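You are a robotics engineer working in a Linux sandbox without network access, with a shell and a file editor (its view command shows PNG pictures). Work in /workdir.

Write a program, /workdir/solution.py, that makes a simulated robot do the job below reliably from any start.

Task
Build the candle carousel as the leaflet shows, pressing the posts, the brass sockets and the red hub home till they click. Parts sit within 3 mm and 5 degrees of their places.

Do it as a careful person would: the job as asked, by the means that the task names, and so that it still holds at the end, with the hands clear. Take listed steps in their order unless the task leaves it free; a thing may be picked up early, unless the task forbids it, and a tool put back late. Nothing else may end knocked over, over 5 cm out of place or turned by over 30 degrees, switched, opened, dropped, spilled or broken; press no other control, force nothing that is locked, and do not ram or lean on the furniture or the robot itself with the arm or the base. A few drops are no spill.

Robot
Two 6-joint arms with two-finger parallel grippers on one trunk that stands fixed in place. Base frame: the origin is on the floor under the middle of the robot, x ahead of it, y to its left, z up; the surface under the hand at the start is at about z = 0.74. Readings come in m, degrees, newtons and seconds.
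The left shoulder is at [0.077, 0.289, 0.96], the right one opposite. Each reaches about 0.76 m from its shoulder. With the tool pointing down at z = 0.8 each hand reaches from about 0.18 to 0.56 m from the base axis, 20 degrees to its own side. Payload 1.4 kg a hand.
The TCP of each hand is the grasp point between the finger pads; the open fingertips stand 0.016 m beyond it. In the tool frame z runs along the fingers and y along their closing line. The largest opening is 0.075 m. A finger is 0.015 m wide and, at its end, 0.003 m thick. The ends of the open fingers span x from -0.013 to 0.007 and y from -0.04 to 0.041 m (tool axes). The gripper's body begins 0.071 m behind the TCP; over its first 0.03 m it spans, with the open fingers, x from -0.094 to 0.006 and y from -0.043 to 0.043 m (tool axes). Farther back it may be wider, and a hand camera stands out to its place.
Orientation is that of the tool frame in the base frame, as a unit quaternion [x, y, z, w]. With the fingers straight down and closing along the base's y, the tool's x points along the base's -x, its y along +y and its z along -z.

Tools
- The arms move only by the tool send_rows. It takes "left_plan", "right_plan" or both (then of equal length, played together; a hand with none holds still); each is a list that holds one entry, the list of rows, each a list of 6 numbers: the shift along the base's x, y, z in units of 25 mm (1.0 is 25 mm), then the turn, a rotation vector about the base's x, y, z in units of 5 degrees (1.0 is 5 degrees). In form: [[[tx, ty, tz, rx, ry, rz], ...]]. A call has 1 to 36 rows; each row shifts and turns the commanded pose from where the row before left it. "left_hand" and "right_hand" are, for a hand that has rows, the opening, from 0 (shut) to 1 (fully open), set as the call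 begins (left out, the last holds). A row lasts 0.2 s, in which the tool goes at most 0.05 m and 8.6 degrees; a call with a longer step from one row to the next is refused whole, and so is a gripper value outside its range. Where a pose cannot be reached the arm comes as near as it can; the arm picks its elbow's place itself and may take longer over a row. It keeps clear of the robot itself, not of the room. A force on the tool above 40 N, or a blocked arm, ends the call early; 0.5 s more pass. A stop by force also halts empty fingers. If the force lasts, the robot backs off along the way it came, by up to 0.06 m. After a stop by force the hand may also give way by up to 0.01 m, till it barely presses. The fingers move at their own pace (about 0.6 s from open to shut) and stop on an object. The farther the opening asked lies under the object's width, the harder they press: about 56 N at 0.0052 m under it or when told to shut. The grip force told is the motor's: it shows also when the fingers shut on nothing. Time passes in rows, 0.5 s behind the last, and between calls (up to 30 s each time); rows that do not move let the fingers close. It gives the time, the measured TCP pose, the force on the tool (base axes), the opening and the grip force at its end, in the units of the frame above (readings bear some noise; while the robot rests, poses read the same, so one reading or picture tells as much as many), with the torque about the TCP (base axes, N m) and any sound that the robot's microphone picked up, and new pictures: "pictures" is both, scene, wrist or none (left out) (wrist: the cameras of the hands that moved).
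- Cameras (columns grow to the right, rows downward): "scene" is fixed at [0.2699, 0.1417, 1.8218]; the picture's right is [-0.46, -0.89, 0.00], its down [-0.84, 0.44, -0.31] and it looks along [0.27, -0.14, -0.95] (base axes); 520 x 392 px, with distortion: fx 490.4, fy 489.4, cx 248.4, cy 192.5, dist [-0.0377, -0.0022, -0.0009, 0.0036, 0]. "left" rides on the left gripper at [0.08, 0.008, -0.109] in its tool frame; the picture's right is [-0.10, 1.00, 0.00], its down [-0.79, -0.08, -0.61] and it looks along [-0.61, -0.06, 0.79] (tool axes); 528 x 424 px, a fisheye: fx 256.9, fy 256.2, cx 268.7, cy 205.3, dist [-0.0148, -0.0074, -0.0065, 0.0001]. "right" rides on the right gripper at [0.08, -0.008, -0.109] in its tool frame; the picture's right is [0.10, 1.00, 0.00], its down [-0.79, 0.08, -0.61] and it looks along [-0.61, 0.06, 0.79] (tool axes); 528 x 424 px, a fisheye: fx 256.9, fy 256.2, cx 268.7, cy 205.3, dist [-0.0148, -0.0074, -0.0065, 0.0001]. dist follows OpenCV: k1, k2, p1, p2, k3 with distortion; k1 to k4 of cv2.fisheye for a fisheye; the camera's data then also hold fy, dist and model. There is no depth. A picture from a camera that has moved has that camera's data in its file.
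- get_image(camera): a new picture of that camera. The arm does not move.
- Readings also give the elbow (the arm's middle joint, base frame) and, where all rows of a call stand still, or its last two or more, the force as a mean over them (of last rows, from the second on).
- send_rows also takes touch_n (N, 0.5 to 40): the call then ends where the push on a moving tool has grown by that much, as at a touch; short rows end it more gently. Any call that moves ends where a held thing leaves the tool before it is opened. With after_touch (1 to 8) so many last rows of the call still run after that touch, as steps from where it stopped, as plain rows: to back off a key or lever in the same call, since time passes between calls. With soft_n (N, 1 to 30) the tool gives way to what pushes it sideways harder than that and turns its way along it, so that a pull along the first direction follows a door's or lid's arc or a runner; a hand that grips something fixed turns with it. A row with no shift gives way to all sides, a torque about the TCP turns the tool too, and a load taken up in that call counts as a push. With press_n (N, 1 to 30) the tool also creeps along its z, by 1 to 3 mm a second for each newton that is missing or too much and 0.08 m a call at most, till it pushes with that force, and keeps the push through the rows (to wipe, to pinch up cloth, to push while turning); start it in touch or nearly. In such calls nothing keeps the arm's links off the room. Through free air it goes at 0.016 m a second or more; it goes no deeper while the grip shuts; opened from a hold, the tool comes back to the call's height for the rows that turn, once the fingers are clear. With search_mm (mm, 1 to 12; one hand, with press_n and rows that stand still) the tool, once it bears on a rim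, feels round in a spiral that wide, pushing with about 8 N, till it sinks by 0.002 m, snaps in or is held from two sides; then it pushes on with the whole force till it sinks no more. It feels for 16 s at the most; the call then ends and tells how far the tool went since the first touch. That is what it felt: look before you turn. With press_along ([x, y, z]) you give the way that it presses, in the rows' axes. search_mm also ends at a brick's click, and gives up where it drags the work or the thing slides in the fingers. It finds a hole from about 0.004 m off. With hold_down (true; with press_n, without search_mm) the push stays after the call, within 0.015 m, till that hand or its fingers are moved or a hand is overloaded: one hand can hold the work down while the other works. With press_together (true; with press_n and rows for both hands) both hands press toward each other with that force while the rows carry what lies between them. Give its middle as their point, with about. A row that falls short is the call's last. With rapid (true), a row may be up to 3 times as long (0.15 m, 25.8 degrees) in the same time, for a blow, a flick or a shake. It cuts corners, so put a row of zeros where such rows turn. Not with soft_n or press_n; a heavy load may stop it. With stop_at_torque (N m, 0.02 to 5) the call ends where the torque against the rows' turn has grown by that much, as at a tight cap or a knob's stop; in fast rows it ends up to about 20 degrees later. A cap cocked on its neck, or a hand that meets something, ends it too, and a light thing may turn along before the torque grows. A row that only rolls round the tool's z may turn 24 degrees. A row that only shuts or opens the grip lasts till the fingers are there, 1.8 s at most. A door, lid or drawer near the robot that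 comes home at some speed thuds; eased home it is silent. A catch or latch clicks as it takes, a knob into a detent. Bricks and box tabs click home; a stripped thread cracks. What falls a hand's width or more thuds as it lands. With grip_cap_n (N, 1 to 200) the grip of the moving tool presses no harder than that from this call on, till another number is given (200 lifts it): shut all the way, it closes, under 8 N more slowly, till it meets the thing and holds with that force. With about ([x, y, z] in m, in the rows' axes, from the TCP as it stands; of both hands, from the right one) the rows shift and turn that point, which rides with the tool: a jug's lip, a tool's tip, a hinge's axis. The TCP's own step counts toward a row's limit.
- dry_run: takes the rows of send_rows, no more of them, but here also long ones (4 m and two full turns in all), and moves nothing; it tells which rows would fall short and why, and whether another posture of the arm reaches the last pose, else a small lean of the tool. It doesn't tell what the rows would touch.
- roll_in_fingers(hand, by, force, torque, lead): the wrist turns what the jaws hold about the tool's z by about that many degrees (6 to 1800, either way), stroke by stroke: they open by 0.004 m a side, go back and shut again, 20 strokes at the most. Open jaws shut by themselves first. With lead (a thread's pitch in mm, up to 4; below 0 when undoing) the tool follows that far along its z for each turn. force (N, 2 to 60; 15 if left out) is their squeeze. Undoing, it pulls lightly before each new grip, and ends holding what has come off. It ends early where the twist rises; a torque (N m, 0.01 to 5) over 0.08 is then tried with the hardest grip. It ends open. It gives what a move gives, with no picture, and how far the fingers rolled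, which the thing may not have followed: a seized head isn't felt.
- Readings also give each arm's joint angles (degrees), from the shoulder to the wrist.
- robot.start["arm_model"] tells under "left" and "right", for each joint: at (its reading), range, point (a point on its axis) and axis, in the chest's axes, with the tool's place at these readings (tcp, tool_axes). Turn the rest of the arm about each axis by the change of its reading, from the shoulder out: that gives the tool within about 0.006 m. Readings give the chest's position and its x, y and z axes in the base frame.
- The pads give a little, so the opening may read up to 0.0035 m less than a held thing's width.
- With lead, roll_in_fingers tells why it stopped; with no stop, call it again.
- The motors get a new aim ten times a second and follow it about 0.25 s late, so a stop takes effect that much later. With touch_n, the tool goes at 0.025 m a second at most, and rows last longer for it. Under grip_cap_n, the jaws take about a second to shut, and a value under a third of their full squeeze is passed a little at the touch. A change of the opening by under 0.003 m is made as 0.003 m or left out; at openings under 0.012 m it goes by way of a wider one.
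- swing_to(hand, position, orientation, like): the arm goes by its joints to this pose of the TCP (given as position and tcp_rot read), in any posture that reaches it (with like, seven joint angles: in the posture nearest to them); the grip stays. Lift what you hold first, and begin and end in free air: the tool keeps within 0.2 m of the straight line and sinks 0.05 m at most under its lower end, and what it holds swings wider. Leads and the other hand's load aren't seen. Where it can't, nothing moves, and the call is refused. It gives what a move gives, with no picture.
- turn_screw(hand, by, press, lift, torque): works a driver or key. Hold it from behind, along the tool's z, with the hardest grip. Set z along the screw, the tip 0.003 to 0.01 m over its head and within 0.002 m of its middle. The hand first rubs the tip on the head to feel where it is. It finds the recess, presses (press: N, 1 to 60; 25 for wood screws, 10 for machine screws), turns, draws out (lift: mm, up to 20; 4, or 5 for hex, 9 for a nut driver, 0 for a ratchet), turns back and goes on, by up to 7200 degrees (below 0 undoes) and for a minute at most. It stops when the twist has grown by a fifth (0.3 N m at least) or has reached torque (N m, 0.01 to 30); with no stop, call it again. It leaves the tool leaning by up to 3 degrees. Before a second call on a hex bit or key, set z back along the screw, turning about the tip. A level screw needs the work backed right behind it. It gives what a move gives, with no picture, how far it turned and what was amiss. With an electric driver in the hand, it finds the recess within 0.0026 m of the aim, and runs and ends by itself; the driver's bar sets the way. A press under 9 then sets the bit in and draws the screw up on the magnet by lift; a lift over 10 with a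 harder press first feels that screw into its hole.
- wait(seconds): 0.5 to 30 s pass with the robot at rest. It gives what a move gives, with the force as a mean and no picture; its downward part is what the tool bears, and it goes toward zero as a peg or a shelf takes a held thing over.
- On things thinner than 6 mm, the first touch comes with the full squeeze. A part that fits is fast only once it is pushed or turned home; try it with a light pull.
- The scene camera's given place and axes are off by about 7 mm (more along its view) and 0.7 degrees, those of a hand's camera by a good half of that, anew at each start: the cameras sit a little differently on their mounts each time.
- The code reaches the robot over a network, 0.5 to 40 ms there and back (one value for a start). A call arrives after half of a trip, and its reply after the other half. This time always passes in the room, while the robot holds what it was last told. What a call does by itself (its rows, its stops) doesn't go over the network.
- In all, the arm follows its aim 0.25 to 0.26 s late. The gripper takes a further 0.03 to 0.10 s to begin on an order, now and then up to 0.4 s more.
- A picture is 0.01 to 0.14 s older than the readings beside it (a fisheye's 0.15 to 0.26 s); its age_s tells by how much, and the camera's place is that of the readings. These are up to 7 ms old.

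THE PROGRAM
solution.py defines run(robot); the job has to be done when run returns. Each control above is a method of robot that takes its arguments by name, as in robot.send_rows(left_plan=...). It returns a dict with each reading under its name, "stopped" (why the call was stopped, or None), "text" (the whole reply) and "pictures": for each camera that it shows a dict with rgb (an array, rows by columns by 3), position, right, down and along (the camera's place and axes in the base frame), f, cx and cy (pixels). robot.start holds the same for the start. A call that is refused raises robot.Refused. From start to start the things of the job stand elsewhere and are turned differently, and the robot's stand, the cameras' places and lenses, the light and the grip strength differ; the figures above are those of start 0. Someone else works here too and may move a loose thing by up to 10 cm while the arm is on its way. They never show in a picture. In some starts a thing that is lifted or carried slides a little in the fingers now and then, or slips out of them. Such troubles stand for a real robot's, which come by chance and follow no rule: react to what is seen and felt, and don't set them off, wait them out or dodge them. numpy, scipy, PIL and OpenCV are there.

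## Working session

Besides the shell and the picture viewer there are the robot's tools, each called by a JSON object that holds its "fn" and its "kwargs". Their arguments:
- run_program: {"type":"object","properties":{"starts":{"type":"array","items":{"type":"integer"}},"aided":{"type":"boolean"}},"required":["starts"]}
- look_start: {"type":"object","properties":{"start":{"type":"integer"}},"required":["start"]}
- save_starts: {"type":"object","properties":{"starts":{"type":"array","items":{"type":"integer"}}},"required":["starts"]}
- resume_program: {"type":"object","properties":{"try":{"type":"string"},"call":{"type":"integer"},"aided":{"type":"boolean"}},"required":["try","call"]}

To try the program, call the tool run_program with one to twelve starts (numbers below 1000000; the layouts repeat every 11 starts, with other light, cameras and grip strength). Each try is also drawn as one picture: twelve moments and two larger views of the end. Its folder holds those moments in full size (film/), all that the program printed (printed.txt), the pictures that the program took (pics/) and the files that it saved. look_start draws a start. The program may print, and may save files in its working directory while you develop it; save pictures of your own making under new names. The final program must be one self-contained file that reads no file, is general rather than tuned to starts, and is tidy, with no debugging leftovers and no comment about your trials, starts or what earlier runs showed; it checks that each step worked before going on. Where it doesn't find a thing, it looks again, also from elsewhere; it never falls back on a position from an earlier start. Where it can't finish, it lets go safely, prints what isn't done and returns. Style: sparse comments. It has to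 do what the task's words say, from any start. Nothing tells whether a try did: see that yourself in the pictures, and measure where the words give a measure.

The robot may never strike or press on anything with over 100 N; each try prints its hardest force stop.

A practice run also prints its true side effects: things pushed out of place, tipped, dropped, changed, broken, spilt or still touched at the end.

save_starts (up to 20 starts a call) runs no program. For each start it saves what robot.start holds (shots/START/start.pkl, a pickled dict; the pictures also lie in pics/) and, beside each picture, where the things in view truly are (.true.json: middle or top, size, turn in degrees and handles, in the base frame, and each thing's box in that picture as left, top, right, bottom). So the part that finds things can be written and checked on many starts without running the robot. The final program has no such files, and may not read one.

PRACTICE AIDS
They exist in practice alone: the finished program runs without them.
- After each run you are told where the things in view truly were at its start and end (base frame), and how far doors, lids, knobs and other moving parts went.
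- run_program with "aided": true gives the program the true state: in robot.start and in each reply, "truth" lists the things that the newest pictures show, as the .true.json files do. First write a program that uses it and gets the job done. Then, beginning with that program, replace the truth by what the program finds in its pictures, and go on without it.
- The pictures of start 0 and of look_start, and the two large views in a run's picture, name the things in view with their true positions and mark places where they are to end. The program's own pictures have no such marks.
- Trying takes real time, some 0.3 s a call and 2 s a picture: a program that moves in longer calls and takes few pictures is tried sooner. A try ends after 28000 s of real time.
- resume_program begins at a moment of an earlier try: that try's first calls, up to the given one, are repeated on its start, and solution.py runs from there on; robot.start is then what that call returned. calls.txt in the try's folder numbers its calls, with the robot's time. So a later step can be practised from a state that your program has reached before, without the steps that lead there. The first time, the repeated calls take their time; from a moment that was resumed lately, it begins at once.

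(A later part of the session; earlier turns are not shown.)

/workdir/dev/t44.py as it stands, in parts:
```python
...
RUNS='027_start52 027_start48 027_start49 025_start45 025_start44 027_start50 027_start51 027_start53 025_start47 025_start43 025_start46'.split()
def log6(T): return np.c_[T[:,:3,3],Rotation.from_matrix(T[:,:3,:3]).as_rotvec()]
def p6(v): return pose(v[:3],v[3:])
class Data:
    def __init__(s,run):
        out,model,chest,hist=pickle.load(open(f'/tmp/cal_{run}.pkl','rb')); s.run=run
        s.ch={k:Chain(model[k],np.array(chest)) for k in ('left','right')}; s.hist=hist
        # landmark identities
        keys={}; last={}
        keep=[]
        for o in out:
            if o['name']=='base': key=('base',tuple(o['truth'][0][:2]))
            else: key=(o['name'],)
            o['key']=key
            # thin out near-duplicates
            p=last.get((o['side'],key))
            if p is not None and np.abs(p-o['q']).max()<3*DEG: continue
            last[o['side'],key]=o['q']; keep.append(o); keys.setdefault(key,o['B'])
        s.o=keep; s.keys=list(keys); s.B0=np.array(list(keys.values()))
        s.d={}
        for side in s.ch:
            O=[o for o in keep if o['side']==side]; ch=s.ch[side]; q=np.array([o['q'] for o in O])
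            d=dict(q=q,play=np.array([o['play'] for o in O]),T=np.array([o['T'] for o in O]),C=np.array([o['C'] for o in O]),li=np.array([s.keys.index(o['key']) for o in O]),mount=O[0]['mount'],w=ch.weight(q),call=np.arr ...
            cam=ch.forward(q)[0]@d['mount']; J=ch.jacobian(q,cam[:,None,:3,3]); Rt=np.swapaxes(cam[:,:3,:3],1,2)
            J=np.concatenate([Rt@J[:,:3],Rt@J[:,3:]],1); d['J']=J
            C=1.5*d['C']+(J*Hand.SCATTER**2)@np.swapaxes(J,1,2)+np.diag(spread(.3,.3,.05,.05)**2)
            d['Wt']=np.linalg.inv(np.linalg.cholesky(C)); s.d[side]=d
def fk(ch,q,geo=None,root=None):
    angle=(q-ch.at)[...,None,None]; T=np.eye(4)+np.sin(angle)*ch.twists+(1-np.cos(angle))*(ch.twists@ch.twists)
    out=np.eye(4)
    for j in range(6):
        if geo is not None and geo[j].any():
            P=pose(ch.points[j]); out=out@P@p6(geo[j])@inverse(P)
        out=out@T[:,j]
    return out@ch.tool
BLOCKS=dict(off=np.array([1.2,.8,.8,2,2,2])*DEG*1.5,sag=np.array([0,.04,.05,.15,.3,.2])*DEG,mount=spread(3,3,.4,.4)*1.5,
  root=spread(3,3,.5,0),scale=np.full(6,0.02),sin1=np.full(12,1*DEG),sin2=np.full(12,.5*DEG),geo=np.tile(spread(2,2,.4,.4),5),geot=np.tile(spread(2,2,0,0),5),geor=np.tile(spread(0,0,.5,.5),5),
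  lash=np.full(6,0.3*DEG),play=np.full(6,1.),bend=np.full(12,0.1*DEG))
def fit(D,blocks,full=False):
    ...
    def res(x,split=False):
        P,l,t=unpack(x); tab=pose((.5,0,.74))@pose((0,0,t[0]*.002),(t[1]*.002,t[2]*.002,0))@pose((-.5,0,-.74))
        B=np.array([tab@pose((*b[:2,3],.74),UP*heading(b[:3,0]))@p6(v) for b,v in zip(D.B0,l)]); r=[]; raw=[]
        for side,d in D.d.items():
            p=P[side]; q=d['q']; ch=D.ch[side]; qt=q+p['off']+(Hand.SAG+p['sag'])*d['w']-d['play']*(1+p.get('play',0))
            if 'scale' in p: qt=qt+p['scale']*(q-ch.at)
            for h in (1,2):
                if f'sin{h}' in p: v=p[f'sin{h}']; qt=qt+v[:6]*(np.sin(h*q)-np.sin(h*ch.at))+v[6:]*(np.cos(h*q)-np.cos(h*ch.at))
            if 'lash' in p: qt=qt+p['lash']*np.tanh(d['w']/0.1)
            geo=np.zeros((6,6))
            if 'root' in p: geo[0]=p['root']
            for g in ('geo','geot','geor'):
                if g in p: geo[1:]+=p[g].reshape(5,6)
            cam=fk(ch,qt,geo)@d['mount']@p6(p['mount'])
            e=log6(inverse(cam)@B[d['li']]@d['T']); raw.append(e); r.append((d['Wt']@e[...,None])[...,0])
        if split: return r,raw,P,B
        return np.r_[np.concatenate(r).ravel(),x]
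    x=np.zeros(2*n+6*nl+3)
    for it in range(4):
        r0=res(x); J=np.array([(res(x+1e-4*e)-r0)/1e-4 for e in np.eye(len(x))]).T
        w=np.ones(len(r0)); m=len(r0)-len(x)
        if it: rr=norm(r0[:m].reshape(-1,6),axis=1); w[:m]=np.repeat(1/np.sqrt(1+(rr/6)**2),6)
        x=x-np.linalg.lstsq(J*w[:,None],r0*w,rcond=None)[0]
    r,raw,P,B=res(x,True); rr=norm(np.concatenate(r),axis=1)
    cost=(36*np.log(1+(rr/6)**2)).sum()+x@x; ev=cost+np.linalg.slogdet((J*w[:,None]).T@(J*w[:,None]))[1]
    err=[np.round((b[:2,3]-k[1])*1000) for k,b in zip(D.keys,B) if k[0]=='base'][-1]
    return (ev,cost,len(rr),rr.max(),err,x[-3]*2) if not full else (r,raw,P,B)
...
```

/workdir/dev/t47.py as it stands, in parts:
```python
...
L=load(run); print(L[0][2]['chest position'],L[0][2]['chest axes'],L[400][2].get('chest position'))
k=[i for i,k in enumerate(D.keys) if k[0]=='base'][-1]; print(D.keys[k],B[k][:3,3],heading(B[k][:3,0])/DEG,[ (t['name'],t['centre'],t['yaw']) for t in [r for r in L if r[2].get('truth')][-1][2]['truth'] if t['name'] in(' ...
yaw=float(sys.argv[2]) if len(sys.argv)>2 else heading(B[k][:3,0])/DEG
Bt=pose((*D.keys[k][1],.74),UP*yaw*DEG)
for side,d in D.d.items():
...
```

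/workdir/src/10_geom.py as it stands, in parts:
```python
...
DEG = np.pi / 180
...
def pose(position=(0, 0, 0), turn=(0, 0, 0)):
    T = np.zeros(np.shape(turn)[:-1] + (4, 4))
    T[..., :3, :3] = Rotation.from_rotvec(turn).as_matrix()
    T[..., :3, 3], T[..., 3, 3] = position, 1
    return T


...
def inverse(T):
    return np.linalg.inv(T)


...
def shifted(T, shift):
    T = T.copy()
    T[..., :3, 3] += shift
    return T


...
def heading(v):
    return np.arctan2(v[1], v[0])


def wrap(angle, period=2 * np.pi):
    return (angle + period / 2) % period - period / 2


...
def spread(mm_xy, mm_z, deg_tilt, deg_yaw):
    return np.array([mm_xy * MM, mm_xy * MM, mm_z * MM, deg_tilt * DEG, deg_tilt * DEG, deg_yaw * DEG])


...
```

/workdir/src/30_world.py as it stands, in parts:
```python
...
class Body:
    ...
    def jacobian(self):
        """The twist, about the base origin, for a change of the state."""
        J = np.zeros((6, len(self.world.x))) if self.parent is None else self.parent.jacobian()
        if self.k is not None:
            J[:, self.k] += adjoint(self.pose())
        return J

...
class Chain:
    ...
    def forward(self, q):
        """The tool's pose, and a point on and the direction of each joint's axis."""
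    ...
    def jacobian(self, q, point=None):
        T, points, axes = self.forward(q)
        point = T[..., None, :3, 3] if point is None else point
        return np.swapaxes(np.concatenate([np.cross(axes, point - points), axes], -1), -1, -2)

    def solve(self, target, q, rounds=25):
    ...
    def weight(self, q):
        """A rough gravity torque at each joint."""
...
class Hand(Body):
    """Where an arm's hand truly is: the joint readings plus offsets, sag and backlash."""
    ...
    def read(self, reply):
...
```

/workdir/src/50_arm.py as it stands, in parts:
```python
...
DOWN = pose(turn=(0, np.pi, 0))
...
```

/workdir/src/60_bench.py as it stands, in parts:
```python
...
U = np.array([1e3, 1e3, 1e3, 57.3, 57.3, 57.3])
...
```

```bash
cd /workdir/dev; export OMP_NUM_THREADS=1; python3 - <<'EOF'
s=open('t44.py').read()
s=s.replace("lash=np.full(6,0.3*DEG),","lash=np.full(6,0.3*DEG),bigroot=spread(15,15,2,0),alpha=np.array([.5]),beta=np.array([.5]),tool=spread(8,8,3,3),shift=np.full(3,.015),bigsag=np.array([0,.3,.3,1,1,1])*DEG,biggeot=np.tile(spread(8,8,0,0),5),biggeor=np.tile(spread(0,0,2,2),5),bigscale=np.full(6,.1),")
s=s.replace("            cam=fk(ch,qt,geo)@d['mount']@p6(p['mount'])","""            if 'bigroot' in p: geo[0]=p['bigroot']
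            for g in ('biggeot','biggeor'):
                if g in p: geo[1:]+=p[g].reshape(5,6)
            if 'bigsag' in p: qt=qt+p['bigsag']*d['w']
            if 'bigscale' in p: qt=qt+p['bigscale']*(q-ch.at)
            H=fk(ch,qt,geo)
            if 'alpha' in p: H=shifted(H,p['alpha']*(H-ch.forward(q)[0])[:,:3,3])
            if 'shift' in p: H=shifted(H,p['shift'])
            if 'tool' in p: H=H@p6(p['tool'])
            cam=H@d['mount']@p6(p['mount'])""")
s=s.replace("        return np.r_[np.concatenate(r).ravel(),x]","""        k=[i for i,k in enumerate(D.keys) if k[0]=='base'][-1]
        tr=np.r_[(B[k][:2,3]-D.keys[k][1])/.0005,wrap(heading(B[k][:3,0])-D.yaw)/(.3*DEG),0,0,0]*TRUTH
        return np.r_[np.concatenate(r).ravel(),tr,x]""")
s=s.replace("s.o=keep;","s.yaw=(out[-1]['truth'][1]+90)*DEG; s.o=keep;")
s=s.replace("w[:m]=np.repeat(1/np.sqrt(1+(rr/6)**2),6)","w[:m]=np.repeat(1/np.sqrt(1+(rr/6)**2),6); w[m-6:m]=1")
s=s.replace("def log6","TRUTH=int(os.environ.get('TRUTH',0))\ndef log6")
s=s.replace("for o in out:\n            if","for o in out:\n            if o['call']>660 and run=='027_start52': continue\n            if")
open('t44.py','w').write(s)
EOF
export TRUTH=1; (python3 t44.py play play,bigroot play,alpha play,tool play,shift > /tmp/o1.txt 2>&1 &) ; python3 t44.py play,bigsag play,biggeot play,biggeor play,bigscale; sleep 3; cat /tmp/o1.txt
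```

```text
play,bigsag ev 14015 cost 10208 n 9672 [1264, 1371, 1371, 1414, 764, 1177, 1374, 1292, 1923, 1423, 643] max [8, 9, 6, 6, 4, 5, 5, 5, 9, 7, 4] err rms 3.7 [3. 4.] tab -3.4
play,biggeot ev 14001 cost 9479 n 9672 [1103, 1390, 1342, 1422, 781, 1199, 1395, 1298, 1941, 1465, 666] max [6, 10, 5, 6, 4, 4, 5, 5, 9, 8, 4] err rms 2.6 [0. 1.] tab -0.3
play,biggeor ev 14511 cost 9817 n 9672 [1285, 1444, 1425, 1457, 802, 1223, 1430, 1328, 1970, 1455, 692] max [7, 9, 5, 6, 5, 4, 5, 4, 9, 7, 4] err rms 3.1 [2. 3.] tab -3.1
play,bigscale ev 14511 cost 9966 n 9672 [1252, 1406, 1424, 1465, 809, 1226, 1438, 1335, 1979, 1489, 687] max [7, 8, 6, 6, 4, 4, 4, 5, 9, 7, 4] err rms 3.2 [3. 3.] tab -3.0
play ev 13833 cost 10299 n 9672 [1255, 1352, 1352, 1394, 747, 1161, 1363, 1270, 1902, 1408, 628] max [8, 9, 6, 6, 4, 4, 5, 5, 9, 7, 4] err rms 3.7 [3. 4.] tab -3.2
play,bigroot ev 12055 cost 7933 n 9672 [1051, 1138, 1012, 1231, 686, 1040, 1280, 1148, 1784, 1103, 582] max [7, 10, 5, 6, 4, 4, 5, 4, 9, 8, 4] err rms 0.0 [-0. -0.] tab 0.1
play,alpha ev 13887 cost 10268 n 9672 [1254, 1362, 1363, 1392, 754, 1171, 1371, 1272, 1893, 1426, 628] max [8, 9, 6, 6, 4, 4, 5, 5, 9, 7, 4] err rms 3.7 [3. 3.] tab -3.5
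play,tool ev 14025 cost 10240 n 9672 [1266, 1372, 1368, 1415, 765, 1179, 1382, 1289, 1921, 1427, 642] max [8, 9, 6, 6, 4, 4, 5, 5, 9, 7, 4] err rms 3.7 [3. 4.] tab -3.2
play,shift ev 12559 cost 8684 n 9672 [1075, 1162, 1092, 1268, 721, 1080, 1366, 1205, 1823, 1165, 602] max [7, 10, 5, 6, 5, 4, 5, 5, 9, 8, 4] err rms 0.0 [-0. -0.] tab -0.1
```

```bash
cd /workdir/dev; export OMP_NUM_THREADS=1; export TRUTH=1; cat > t48.py <<'EOF'
from t44 import *
for run in RUNS:
    D=Data(run); r,raw,P,B=fit(D,['off','sag','mount']+sys.argv[1].split(','),True)
    for s in P:
        p=P[s]; ch=D.ch[s]
        print(run[-2:],s[0],'off',np.round(p['off']/DEG,1),'sag',np.round((p['sag']+Hand.SAG)/DEG,2),'mount',np.round(p['mount']*U,1),*[f"{k} {np.round(p[k]*(U[:len(p[k])] if k!='play' else 1),1)}" for k in sys.argv[1].split(',')])
EOF
python3 t48.py bigroot,play | cut -c1-230
```

```text
52 l off [-0.6  2.1 -2.8  7.2 -0.5  1.5] sag [ 0.   -0.    0.06  0.32  0.66  0.  ] mount [-7.8  6.1  3.  -0.4 -0.4 -0. ] bigroot [ 14.9   8.9 -14.4  -0.3  -0.8   0. ] play [ 1.7 -0.   0.   0.4  2.5 -0. ]
52 r off [-0.3  1.2 -0.7 -2.8  0.8 -0.5] sag [0.   0.01 0.04 0.34 0.92 0.  ] mount [ 0.6 -2.  12.4 -0.2  0.4  0.3] bigroot [-15.9   4.   -0.1   0.1  -1.   -0. ] play [ 0.2 -0.   0.   2.9  0.5  0.6]
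48 l off [ 0.5 -0.2 -0.2  2.6  1.8  2. ] sag [0.   0.06 0.1  0.46 0.86 0.  ] mount [-2.2  0.1 -3.4  0.3 -0.4 -0.3] bigroot [13.3 -2.3 -3.3 -0.  -0.9  0. ] play [ 0.7 -0.  -0.   3.3  1.4  0.6]
48 r off [-0.   0.1  0.2 -1.2 -0.9 -0.7] sag [0.   0.05 0.01 0.26 0.48 0.  ] mount [ 2.8 -2.4  0.1 -0.1 -0.4 -0.5] bigroot [-2.3 -1.5 -1.9  0.  -0.9 -0. ] play [ 0.4 -0.   0.   2.8  1.1  0.5]
49 l off [-0.7  0.6  0.3 -0.3 -1.3 -2.8] sag [0.   0.03 0.08 0.38 0.7  0.  ] mount [3.6 3.6 4.8 0.1 0.2 0.1] bigroot [ 1.1 -3.2 -2.5  0.2 -1.5 -0. ] play [ 0.8  0.  -0.   2.1  1.   0.5]
49 r off [-0.5  0.5 -0.2 -4.6 -1.5  0.8] sag [0.   0.04 0.01 0.21 0.53 0.  ] mount [-0.5  0.  -8.9  0.2 -0.1 -0. ] bigroot [-18.8  -1.5   0.7   0.2  -0.9  -0. ] play [ 0.3 -0.  -0.   1.4  1.   0.4]
45 l off [-0.4  0.  -0.3 -1.6  0.1  1.6] sag [ 0.    0.05  0.07  0.44  0.46 -0.  ] mount [ 0.4  2.3  5.9 -0.1  0.3  0.2] bigroot [-6.3 -2.9 -0.2  0.  -0.7 -0. ] play [ 0.5 -0.   0.   2.4  1.3  0.3]
45 r off [-0.3 -0.2  0.6  1.7 -3.5  3.3] sag [ 0.    0.05 -0.01  0.28  0.45 -0.  ] mount [ 2.2  0.2  0.3 -0.1  0.1  0.1] bigroot [ 11.7 -10.6  -2.2  -0.3  -0.8  -0. ] play [ 0.5  0.  -0.   1.3  0.3  0.4]
44 l off [ 0.2 -0.1  0.2 -1.7  1.6  1.6] sag [0.   0.03 0.05 0.33 0.69 0.  ] mount [-0.3  0.1 -2.5  0.3 -0.1 -0.1] bigroot [-6.8 -1.6  0.6  0.2 -0.7  0. ] play [0.7 0.  0.  1.  0.3 0.1]
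44 r off [-0.5  0.2  1.  -3.3 -1.4 -5.4] sag [ 0.    0.03 -0.01  0.12  0.59  0.  ] mount [ 1.1 -2.3  4.5 -0.2  0.3 -0.1] bigroot [-10.    2.4   0.1   0.2  -1.1   0. ] play [ 0.1 -0.   0.   3.   1.   0.6]
50 l off [-0.2 -0.4  0.1  0.8  0.5  0.8] sag [ 0.    0.06  0.09  0.45  0.85 -0.  ] mount [ 2.6  0.9 -3.5 -0.4  0.1 -0.1] bigroot [ 4.9 -3.8 -2.7  0.1 -0.9 -0. ] play [ 0.6  0.  -0.   1.8  0.8  0.5]
50 r off [-0.1  0.1  0.4  1.  -1.6 -3.3] sag [ 0.    0.04  0.03  0.37  0.56 -0.  ] mount [ 0.1  2.1 -9.6 -0.2  0.  -0.1] bigroot [ 9.7 -2.  -1.3 -0.1 -0.8  0. ] play [ 0.5 -0.   0.   2.1  1.2  0.6]
51 l off [-0.4 -0.   0.3 -1.2 -2.2  1.1] sag [ 0.    0.06  0.09  0.6   0.51 -0.  ] mount [-0.9  3.4 -2.9 -0.1 -0.1 -0.1] bigroot [ 3.2  3.  -2.9  0.1 -1.5  0. ] play [0.8 0.  0.  4.  1.3 1. ]
51 r off [ 0.   0.2  0.2 -1.   2.1  2.6] sag [ 0.    0.07 -0.    0.26  0.42  0.  ] mount [ 1.7  4.  -6.8 -0.   0.   0.1] bigroot [-3.7  5.4 -3.6  0.2 -1.2  0. ] play [ 0.4 -0.   0.   3.6  0.9  0.9]
53 l off [-0.2 -0.1  0.2 -0.2 -0.1  4.4] sag [0.   0.07 0.05 0.37 0.72 0.  ] mount [-2.8  0.1 -1.3 -0.1  0.4  0.2] bigroot [ 1.1  0.2 -3.6  0.1 -1.3  0. ] play [ 0.6 -0.  -0.   2.6  0.9  0.2]
53 r off [ 0.2  0.3 -0.2 -1.9 -0.2  1.5] sag [0.   0.05 0.02 0.2  0.42 0.  ] mount [ 0.   0.6 -5.8  0.5  0.1  0.2] bigroot [-7.6 -3.4 -2.2  0.2 -0.9 -0. ] play [0.3 0.  0.  2.  0.5 0.5]
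47 l off [ 0.7  0.   0.1  0.4 -0.5  0.9] sag [0.   0.05 0.1  0.41 0.84 0.  ] mount [ 0.9 -1.  -2.2  0.4  0.7  0.4] bigroot [ 8.8  3.8 -0.7 -0.2 -1.1 -0. ] play [ 0.5 -0.  -0.   4.1  1.5  0.3]
47 r off [ 0.2 -0.2  0.2  1.3  0.9  0.8] sag [ 0.    0.05  0.03  0.33  0.42 -0.  ] mount [-0.2 -4.8 -7.4 -0.1 -0.   0. ] bigroot [ 7.4  0.9 -4.9  0.1 -0.7 -0. ] play [ 0.4 -0.   0.   2.   0.8  0.5]
43 l off [ 0.8 -0.   0.6 -1.8  1.4  2.2] sag [ 0.    0.04  0.08  0.5   1.06 -0.  ] mount [-0.1 -1.4  3.7 -0.  -0.2 -0.2] bigroot [-0.2  1.9 -0.6 -0.1 -1.2  0. ] play [0.6 0.  0.  1.4 0.7 0.4]
43 r off [-0.8 -0.5  0.1 -5.  -0.3 -1.7] sag [ 0.    0.04  0.01  0.4   0.67 -0.  ] mount [-2.   1.2  9.5  0.   0.1  0.1] bigroot [-21.8   5.2   1.4   0.   -0.    0. ] play [ 0.3 -0.   0.   2.8  0.4  0.4]
46 l off [-0.7  0.2 -0.3  1.3 -0.6  0.2] sag [0.   0.03 0.06 0.37 0.45 0.  ] mount [ 0.1  4.4 12.7 -0.2 -0.2 -0.1] bigroot [ 4.  -2.3 -3.4 -0.1 -0.7 -0. ] play [ 0.8  0.  -0.   0.3  0.4  0.2]
46 r off [ 0.3  0.4 -0.1  1.  -0.1 -1.8] sag [0.   0.03 0.04 0.33 0.35 0.  ] mount [-1.1  0.9 -0.1 -0.2 -0.1 -0.1] bigroot [ 6.1 -0.7 -4.1 -0.1 -1.   0. ] play [ 0.4 -0.   0.   2.8  1.5  0.9]
```

```bash
cd /workdir/dev; export OMP_NUM_THREADS=1; export TRUTH=1; cat > t49.py <<'EOF'
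from t44 import *
import t44
Hand.LASH_old=Hand.LASH
rows=[]
for run in RUNS:
    D=Data(run); r,raw,P,B=fit(D,['off','sag','mount','bigroot','play'],True)
    for s in P:
        p=P[s]; ch=D.ch[s]; geo=np.zeros((6,6)); geo[0]=p['bigroot']
        def err(q): return (fk(ch,q+p['off']+(Hand.SAG+p['sag'])*ch.weight(q),geo)-ch.forward(q)[0])[...,:3,3]
        sg=1 if s=='left' else -1
        X,Y,Z=np.meshgrid(np.arange(.2,.56,.05),np.arange(-.1,.5,.05),[.76,.8,.85,.9,.96])
        pts=np.c_[X.ravel(),Y.ravel()*sg,Z.ravel()]
        T=shifted(np.tile(DOWN,(len(pts),1,1)),pts); q,ok=ch.solve(T,ch.at,60)
        e=err(q); e[~ok]=np.nan; e[:,1]*=sg
        rows.append((err(ch.at)*[1,sg,1],e,pts*[1,sg,1],p))
        print(run[-2:],s[0],np.round(err(ch.at)*1000,1))
E=np.array([r[1] for r in rows])*1000; sd=np.sqrt(np.nanvar(E,0).sum(1)); sd[np.isnan(E).any((0,2))]=99
for i in np.argsort(sd)[:8]: print(rows[0][2][i],sd[i],np.nanmean(E[:,i],0),np.nanstd(E[:,i],0))
print('home',np.mean([r[0] for r in rows],0)*1000,np.std([r[0] for r in rows],0)*1000)
for k in ('off','sag','play'):
    v=np.array([r[3][k] for r in rows])/(DEG if k!='play' else 1); print(k,v.mean(0),v.std(0),'L',v[::2].mean(0),'R',v[1::2].mean(0))
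for k in ('mount','bigroot'):
    v=np.array([r[3][k] for r in rows])*U; print(k,v.mean(0),v.std(0))
EOF
python3 t49.py 2>&1 | cut -c1-230
```

```text
Traceback (most recent call last):
  File "/workdir/dev/t49.py", line 15, in <module>
    rows.append((err(ch.at)*[1,sg,1],e,pts*[1,sg,1],p))
                 ~~~^^^^^^^
  File "/workdir/dev/t49.py", line 9, in err
    def err(q): return (fk(ch,q+p['off']+(Hand.SAG+p['sag'])*ch.weight(q),geo)-ch.forward(q)[0])[...,:3,3]
                        ~~^^^^^^^^^^^^^^^^^^^^^^^^^^^^^^^^^^^^^^^^^^^^^^^^^^^^
  File "/workdir/dev/t44.py", line 38, in fk
    out=out@T[:,j]
        ~~~^~~~~~~
ValueError: matmul: Input operand 1 has a mismatch in its core dimension 0, with gufunc signature (n?,k),(k,m?)->(n?,m?) (size 6 is different from 4)
```

```bash
cd /workdir/dev; export OMP_NUM_THREADS=1; export TRUTH=1; sed -i 's/out=out@T\[:,j\]/out=out@T[...,j,:,:]/' t44.py; python3 t49.py 2>&1 | cut -c1-230
```

```text
/workdir/dev/t49.py:17: RuntimeWarning: Degrees of freedom <= 0 for slice.
  E=np.array([r[1] for r in rows])*1000; sd=np.sqrt(np.nanvar(E,0).sum(1)); sd[np.isnan(E).any((0,2))]=99
52 l [-0.8 19.3 -5.2]
52 r [-8.2 -8.  -1.9]
48 l [ 0.1 -7.2  1. ]
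48 r [ 1.4 -2.6 -2.9]
49 l [-1.1  0.1 -3.7]
49 r [ -2.9 -11.8  -2.9]
45 l [-0.7 -6.7 -1. ]
45 r [ 8.9  5.7 -1.3]
44 l [-1.3 -2.4 -1. ]
44 r [-2.5 -6.5 -5.2]
50 l [ 0.2  0.6 -1.3]
50 r [ 6.5  3.2 -1.9]
51 l [ 0.8 -2.3 -1.7]
51 r [-5.9  0.4 -3. ]
53 l [-0.5 -1.8 -1.9]
53 r [-0.8 -6.9 -2.8]
47 l [0.4 2.8 0.4]
47 r [ 0.1  4.4 -3. ]
43 l [ 0.2 -2.2 -2.9]
43 r [ -8.2 -10.7  -0.2]
46 l [-2.3 -4.  -1.6]
46 r [ 2.9  2.  -2.8]
[0.25 0.3  0.85] 3.1156260572512133 [ 0.47 -0.45 -1.  ] [1.79 2.27 1.17]
[0.25 0.3  0.9 ] 3.133251188065767 [ 0.05 -0.43 -1.12] [1.82 2.32 1.07]
[0.3 0.3 0.9] 3.1406937026256054 [-0.03 -0.33 -0.89] [1.8  2.28 1.19]
[0.3  0.3  0.85] 3.1512007015741754 [ 0.34 -0.34 -0.79] [1.78 2.23 1.33]
[0.2  0.3  0.85] 3.1836506759786327 [ 0.61 -0.55 -1.36] [1.84 2.36 1.08]
[0.3  0.3  0.96] 3.2183874583126126 [-0.38 -0.31 -0.96] [1.89 2.35 1.12]
[0.25 0.3  0.8 ] 3.2238390847253275 [ 1.   -0.46 -0.84] [1.86 2.22 1.42]
[0.25 0.3  0.96] 3.230438054047953 [-0.37 -0.41 -1.2 ] [1.91 2.39 1.05]
home [-0.63  1.22 -2.13] [3.81 6.61 1.51]
off [-0.12  0.19 -0.01 -0.42 -0.24  0.41] [0.44 0.56 0.71 2.57 1.36 2.25] L [-0.08  0.19 -0.16  0.5   0.04  1.22] R [-0.16  0.18  0.14 -1.35 -0.51 -0.39]
sag [ 0.   -0.01 -0.01  0.1   0.12  0.  ] [0.   0.02 0.04 0.11 0.19 0.  ] L [ 0.   -0.01  0.03  0.17  0.21  0.  ] R [ 0.   -0.01 -0.04  0.03  0.03  0.  ]
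play [ 0.55 -0.    0.    2.27  0.97  0.47] [0.31 0.   0.   1.02 0.51 0.24] L [ 0.76 -0.    0.    2.1   1.1   0.37] R [ 0.34 -0.    0.    2.43  0.84  0.57]
mount [-0.09  0.73  0.11 -0.02  0.03 -0.01] [2.31 2.52 6.24 0.22 0.27 0.2 ]
bigroot [-0.33  0.   -2.36  0.02 -0.94  0.  ] [9.98 4.07 3.14 0.15 0.31 0.  ]
```

```bash
cd /workdir/dev; export OMP_NUM_THREADS=1; python3 - <<'EOF'
s=open('t44.py').read()
s=s.replace("lash=np.full(6,0.3*DEG),","lash=np.full(6,0.3*DEG),cal=np.full(3,.002),cal2=np.full(3,.002),cal3=np.full(3,.002),tilt=np.full(2,.25*DEG),")
s=s.replace("            if 'alpha' in p","""            for c in ('cal','cal2','cal3'):
              if c in p:
                q0=ch.solve(shifted(DOWN,(.28,ch.points[0,1],.88)),ch.at,60)[0] if 'q0' not in d else d['q0']; d['q0']=q0; w0=ch.weight(q0)
                A0=ch.forward(q0)[0]; J0=ch.jacobian(q0)[:3]
                if c=='cal': H=shifted(A0@inverse(ch.forward(q0+Hand.SAG*w0)[0])@H,p[c]-J0@(p['off']+p['sag']*w0))
                if c=='cal3': H=shifted(A0@inverse(ch.forward(q0+Hand.SAG*w0)[0])@H,p[c]-J0@(p['off']))
                if c=='cal2':
                    Rs=A0@inverse(ch.forward(q0+(Hand.SAG+p['sag'])*w0)[0]); H=shifted(Rs@H,p[c]+(A0-Rs@ch.forward(q0+p['off']+(Hand.SAG+p['sag'])*w0)[0])[:3,3])
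                if 'tilt' in p: H=pose(A0[:3,3],(*p['tilt'],0))@pose(-A0[:3,3])@H
            if 'alpha' in p""")
s=s.replace("BLOCKS=dict(off=np.array([1.2,.8,.8,2,2,2])*DEG*1.5","Hand.SAG=np.array([0,.04,.045,.35,.62,0])*DEG\nBLOCKS=dict(off=np.array([.6,.6,.7,2.6,2,2.5])*DEG").replace("mount=spread(3,3,.4,.4)*1.5","mount=spread(2.8,6,.3,.3)")
s=s.replace("-d['play']*(1+p.get('play',0))","-d['play']*(np.array([1.55,1,1,3.3,2,1.47])+.3*p.get('play',0))")
open('t44.py','w').write(s)
EOF
export TRUTH=1; (python3 t44.py cal cal2 cal3 cal,tilt > /tmp/o1.txt 2>&1 &) ; python3 t44.py bigroot cal,play cal,lash; sleep 8; cat /tmp/o1.txt; TRUTH=0 python3 t44.py cal - 
```

```text
bigroot ev 11677 cost 7925 n 9672 [1052, 1101, 973, 1192, 656, 993, 1246, 1107, 1750, 1059, 547] max [8, 10, 5, 6, 4, 4, 5, 4, 8, 7, 4] err rms 0.0 [-0. -0.] tab 0.1
cal,play ev 11560 cost 8255 n 9672 [1030, 1069, 983, 1176, 634, 974, 1253, 1099, 1735, 1091, 517] max [10, 10, 5, 6, 4, 4, 5, 5, 9, 8, 4] err rms 0.0 [ 0. -0.] tab -0.2
cal,lash ev 11587 cost 8238 n 9672 [1033, 1071, 989, 1181, 636, 971, 1260, 1103, 1740, 1082, 522] max [10, 10, 5, 6, 5, 4, 5, 5, 9, 8, 4] err rms 0.0 [ 0. -0.] tab -0.1
cal ev 11559 cost 8293 n 9672 [1033, 1068, 982, 1174, 635, 971, 1257, 1097, 1735, 1090, 517] max [10, 10, 5, 6, 4, 4, 5, 5, 9, 8, 4] err rms 0.0 [ 0. -0.] tab -0.2
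cal2 ev 11432 cost 8152 n 9672 [1036, 1070, 957, 1180, 639, 966, 1233, 1083, 1721, 1029, 517] max [10, 10, 5, 6, 4, 4, 5, 5, 9, 8, 4] err rms 0.0 [ 0. -0.] tab -0.0
cal3 ev 11569 cost 8301 n 9672 [1034, 1070, 981, 1175, 636, 973, 1260, 1097, 1738, 1090, 518] max [10, 10, 5, 6, 4, 4, 5, 5, 9, 8, 4] err rms 0.0 [ 0. -0.] tab -0.2
cal ev 11481 cost 8272 n 9672 [1022, 1062, 976, 1167, 629, 965, 1247, 1091, 1727, 1084, 511] max [9, 10, 5, 6, 4, 4, 5, 5, 9, 8, 4] err rms 1.6 [ 2. -4.] tab -0.2
- ev 12304 cost 9150 n 9672 [1139, 1105, 1072, 1345, 679, 1014, 1321, 1183, 1779, 1124, 542] max [10, 10, 5, 6, 4, 4, 5, 5, 9, 7, 4] err rms 7.6 [ 1. 15.] tab -3.4
```

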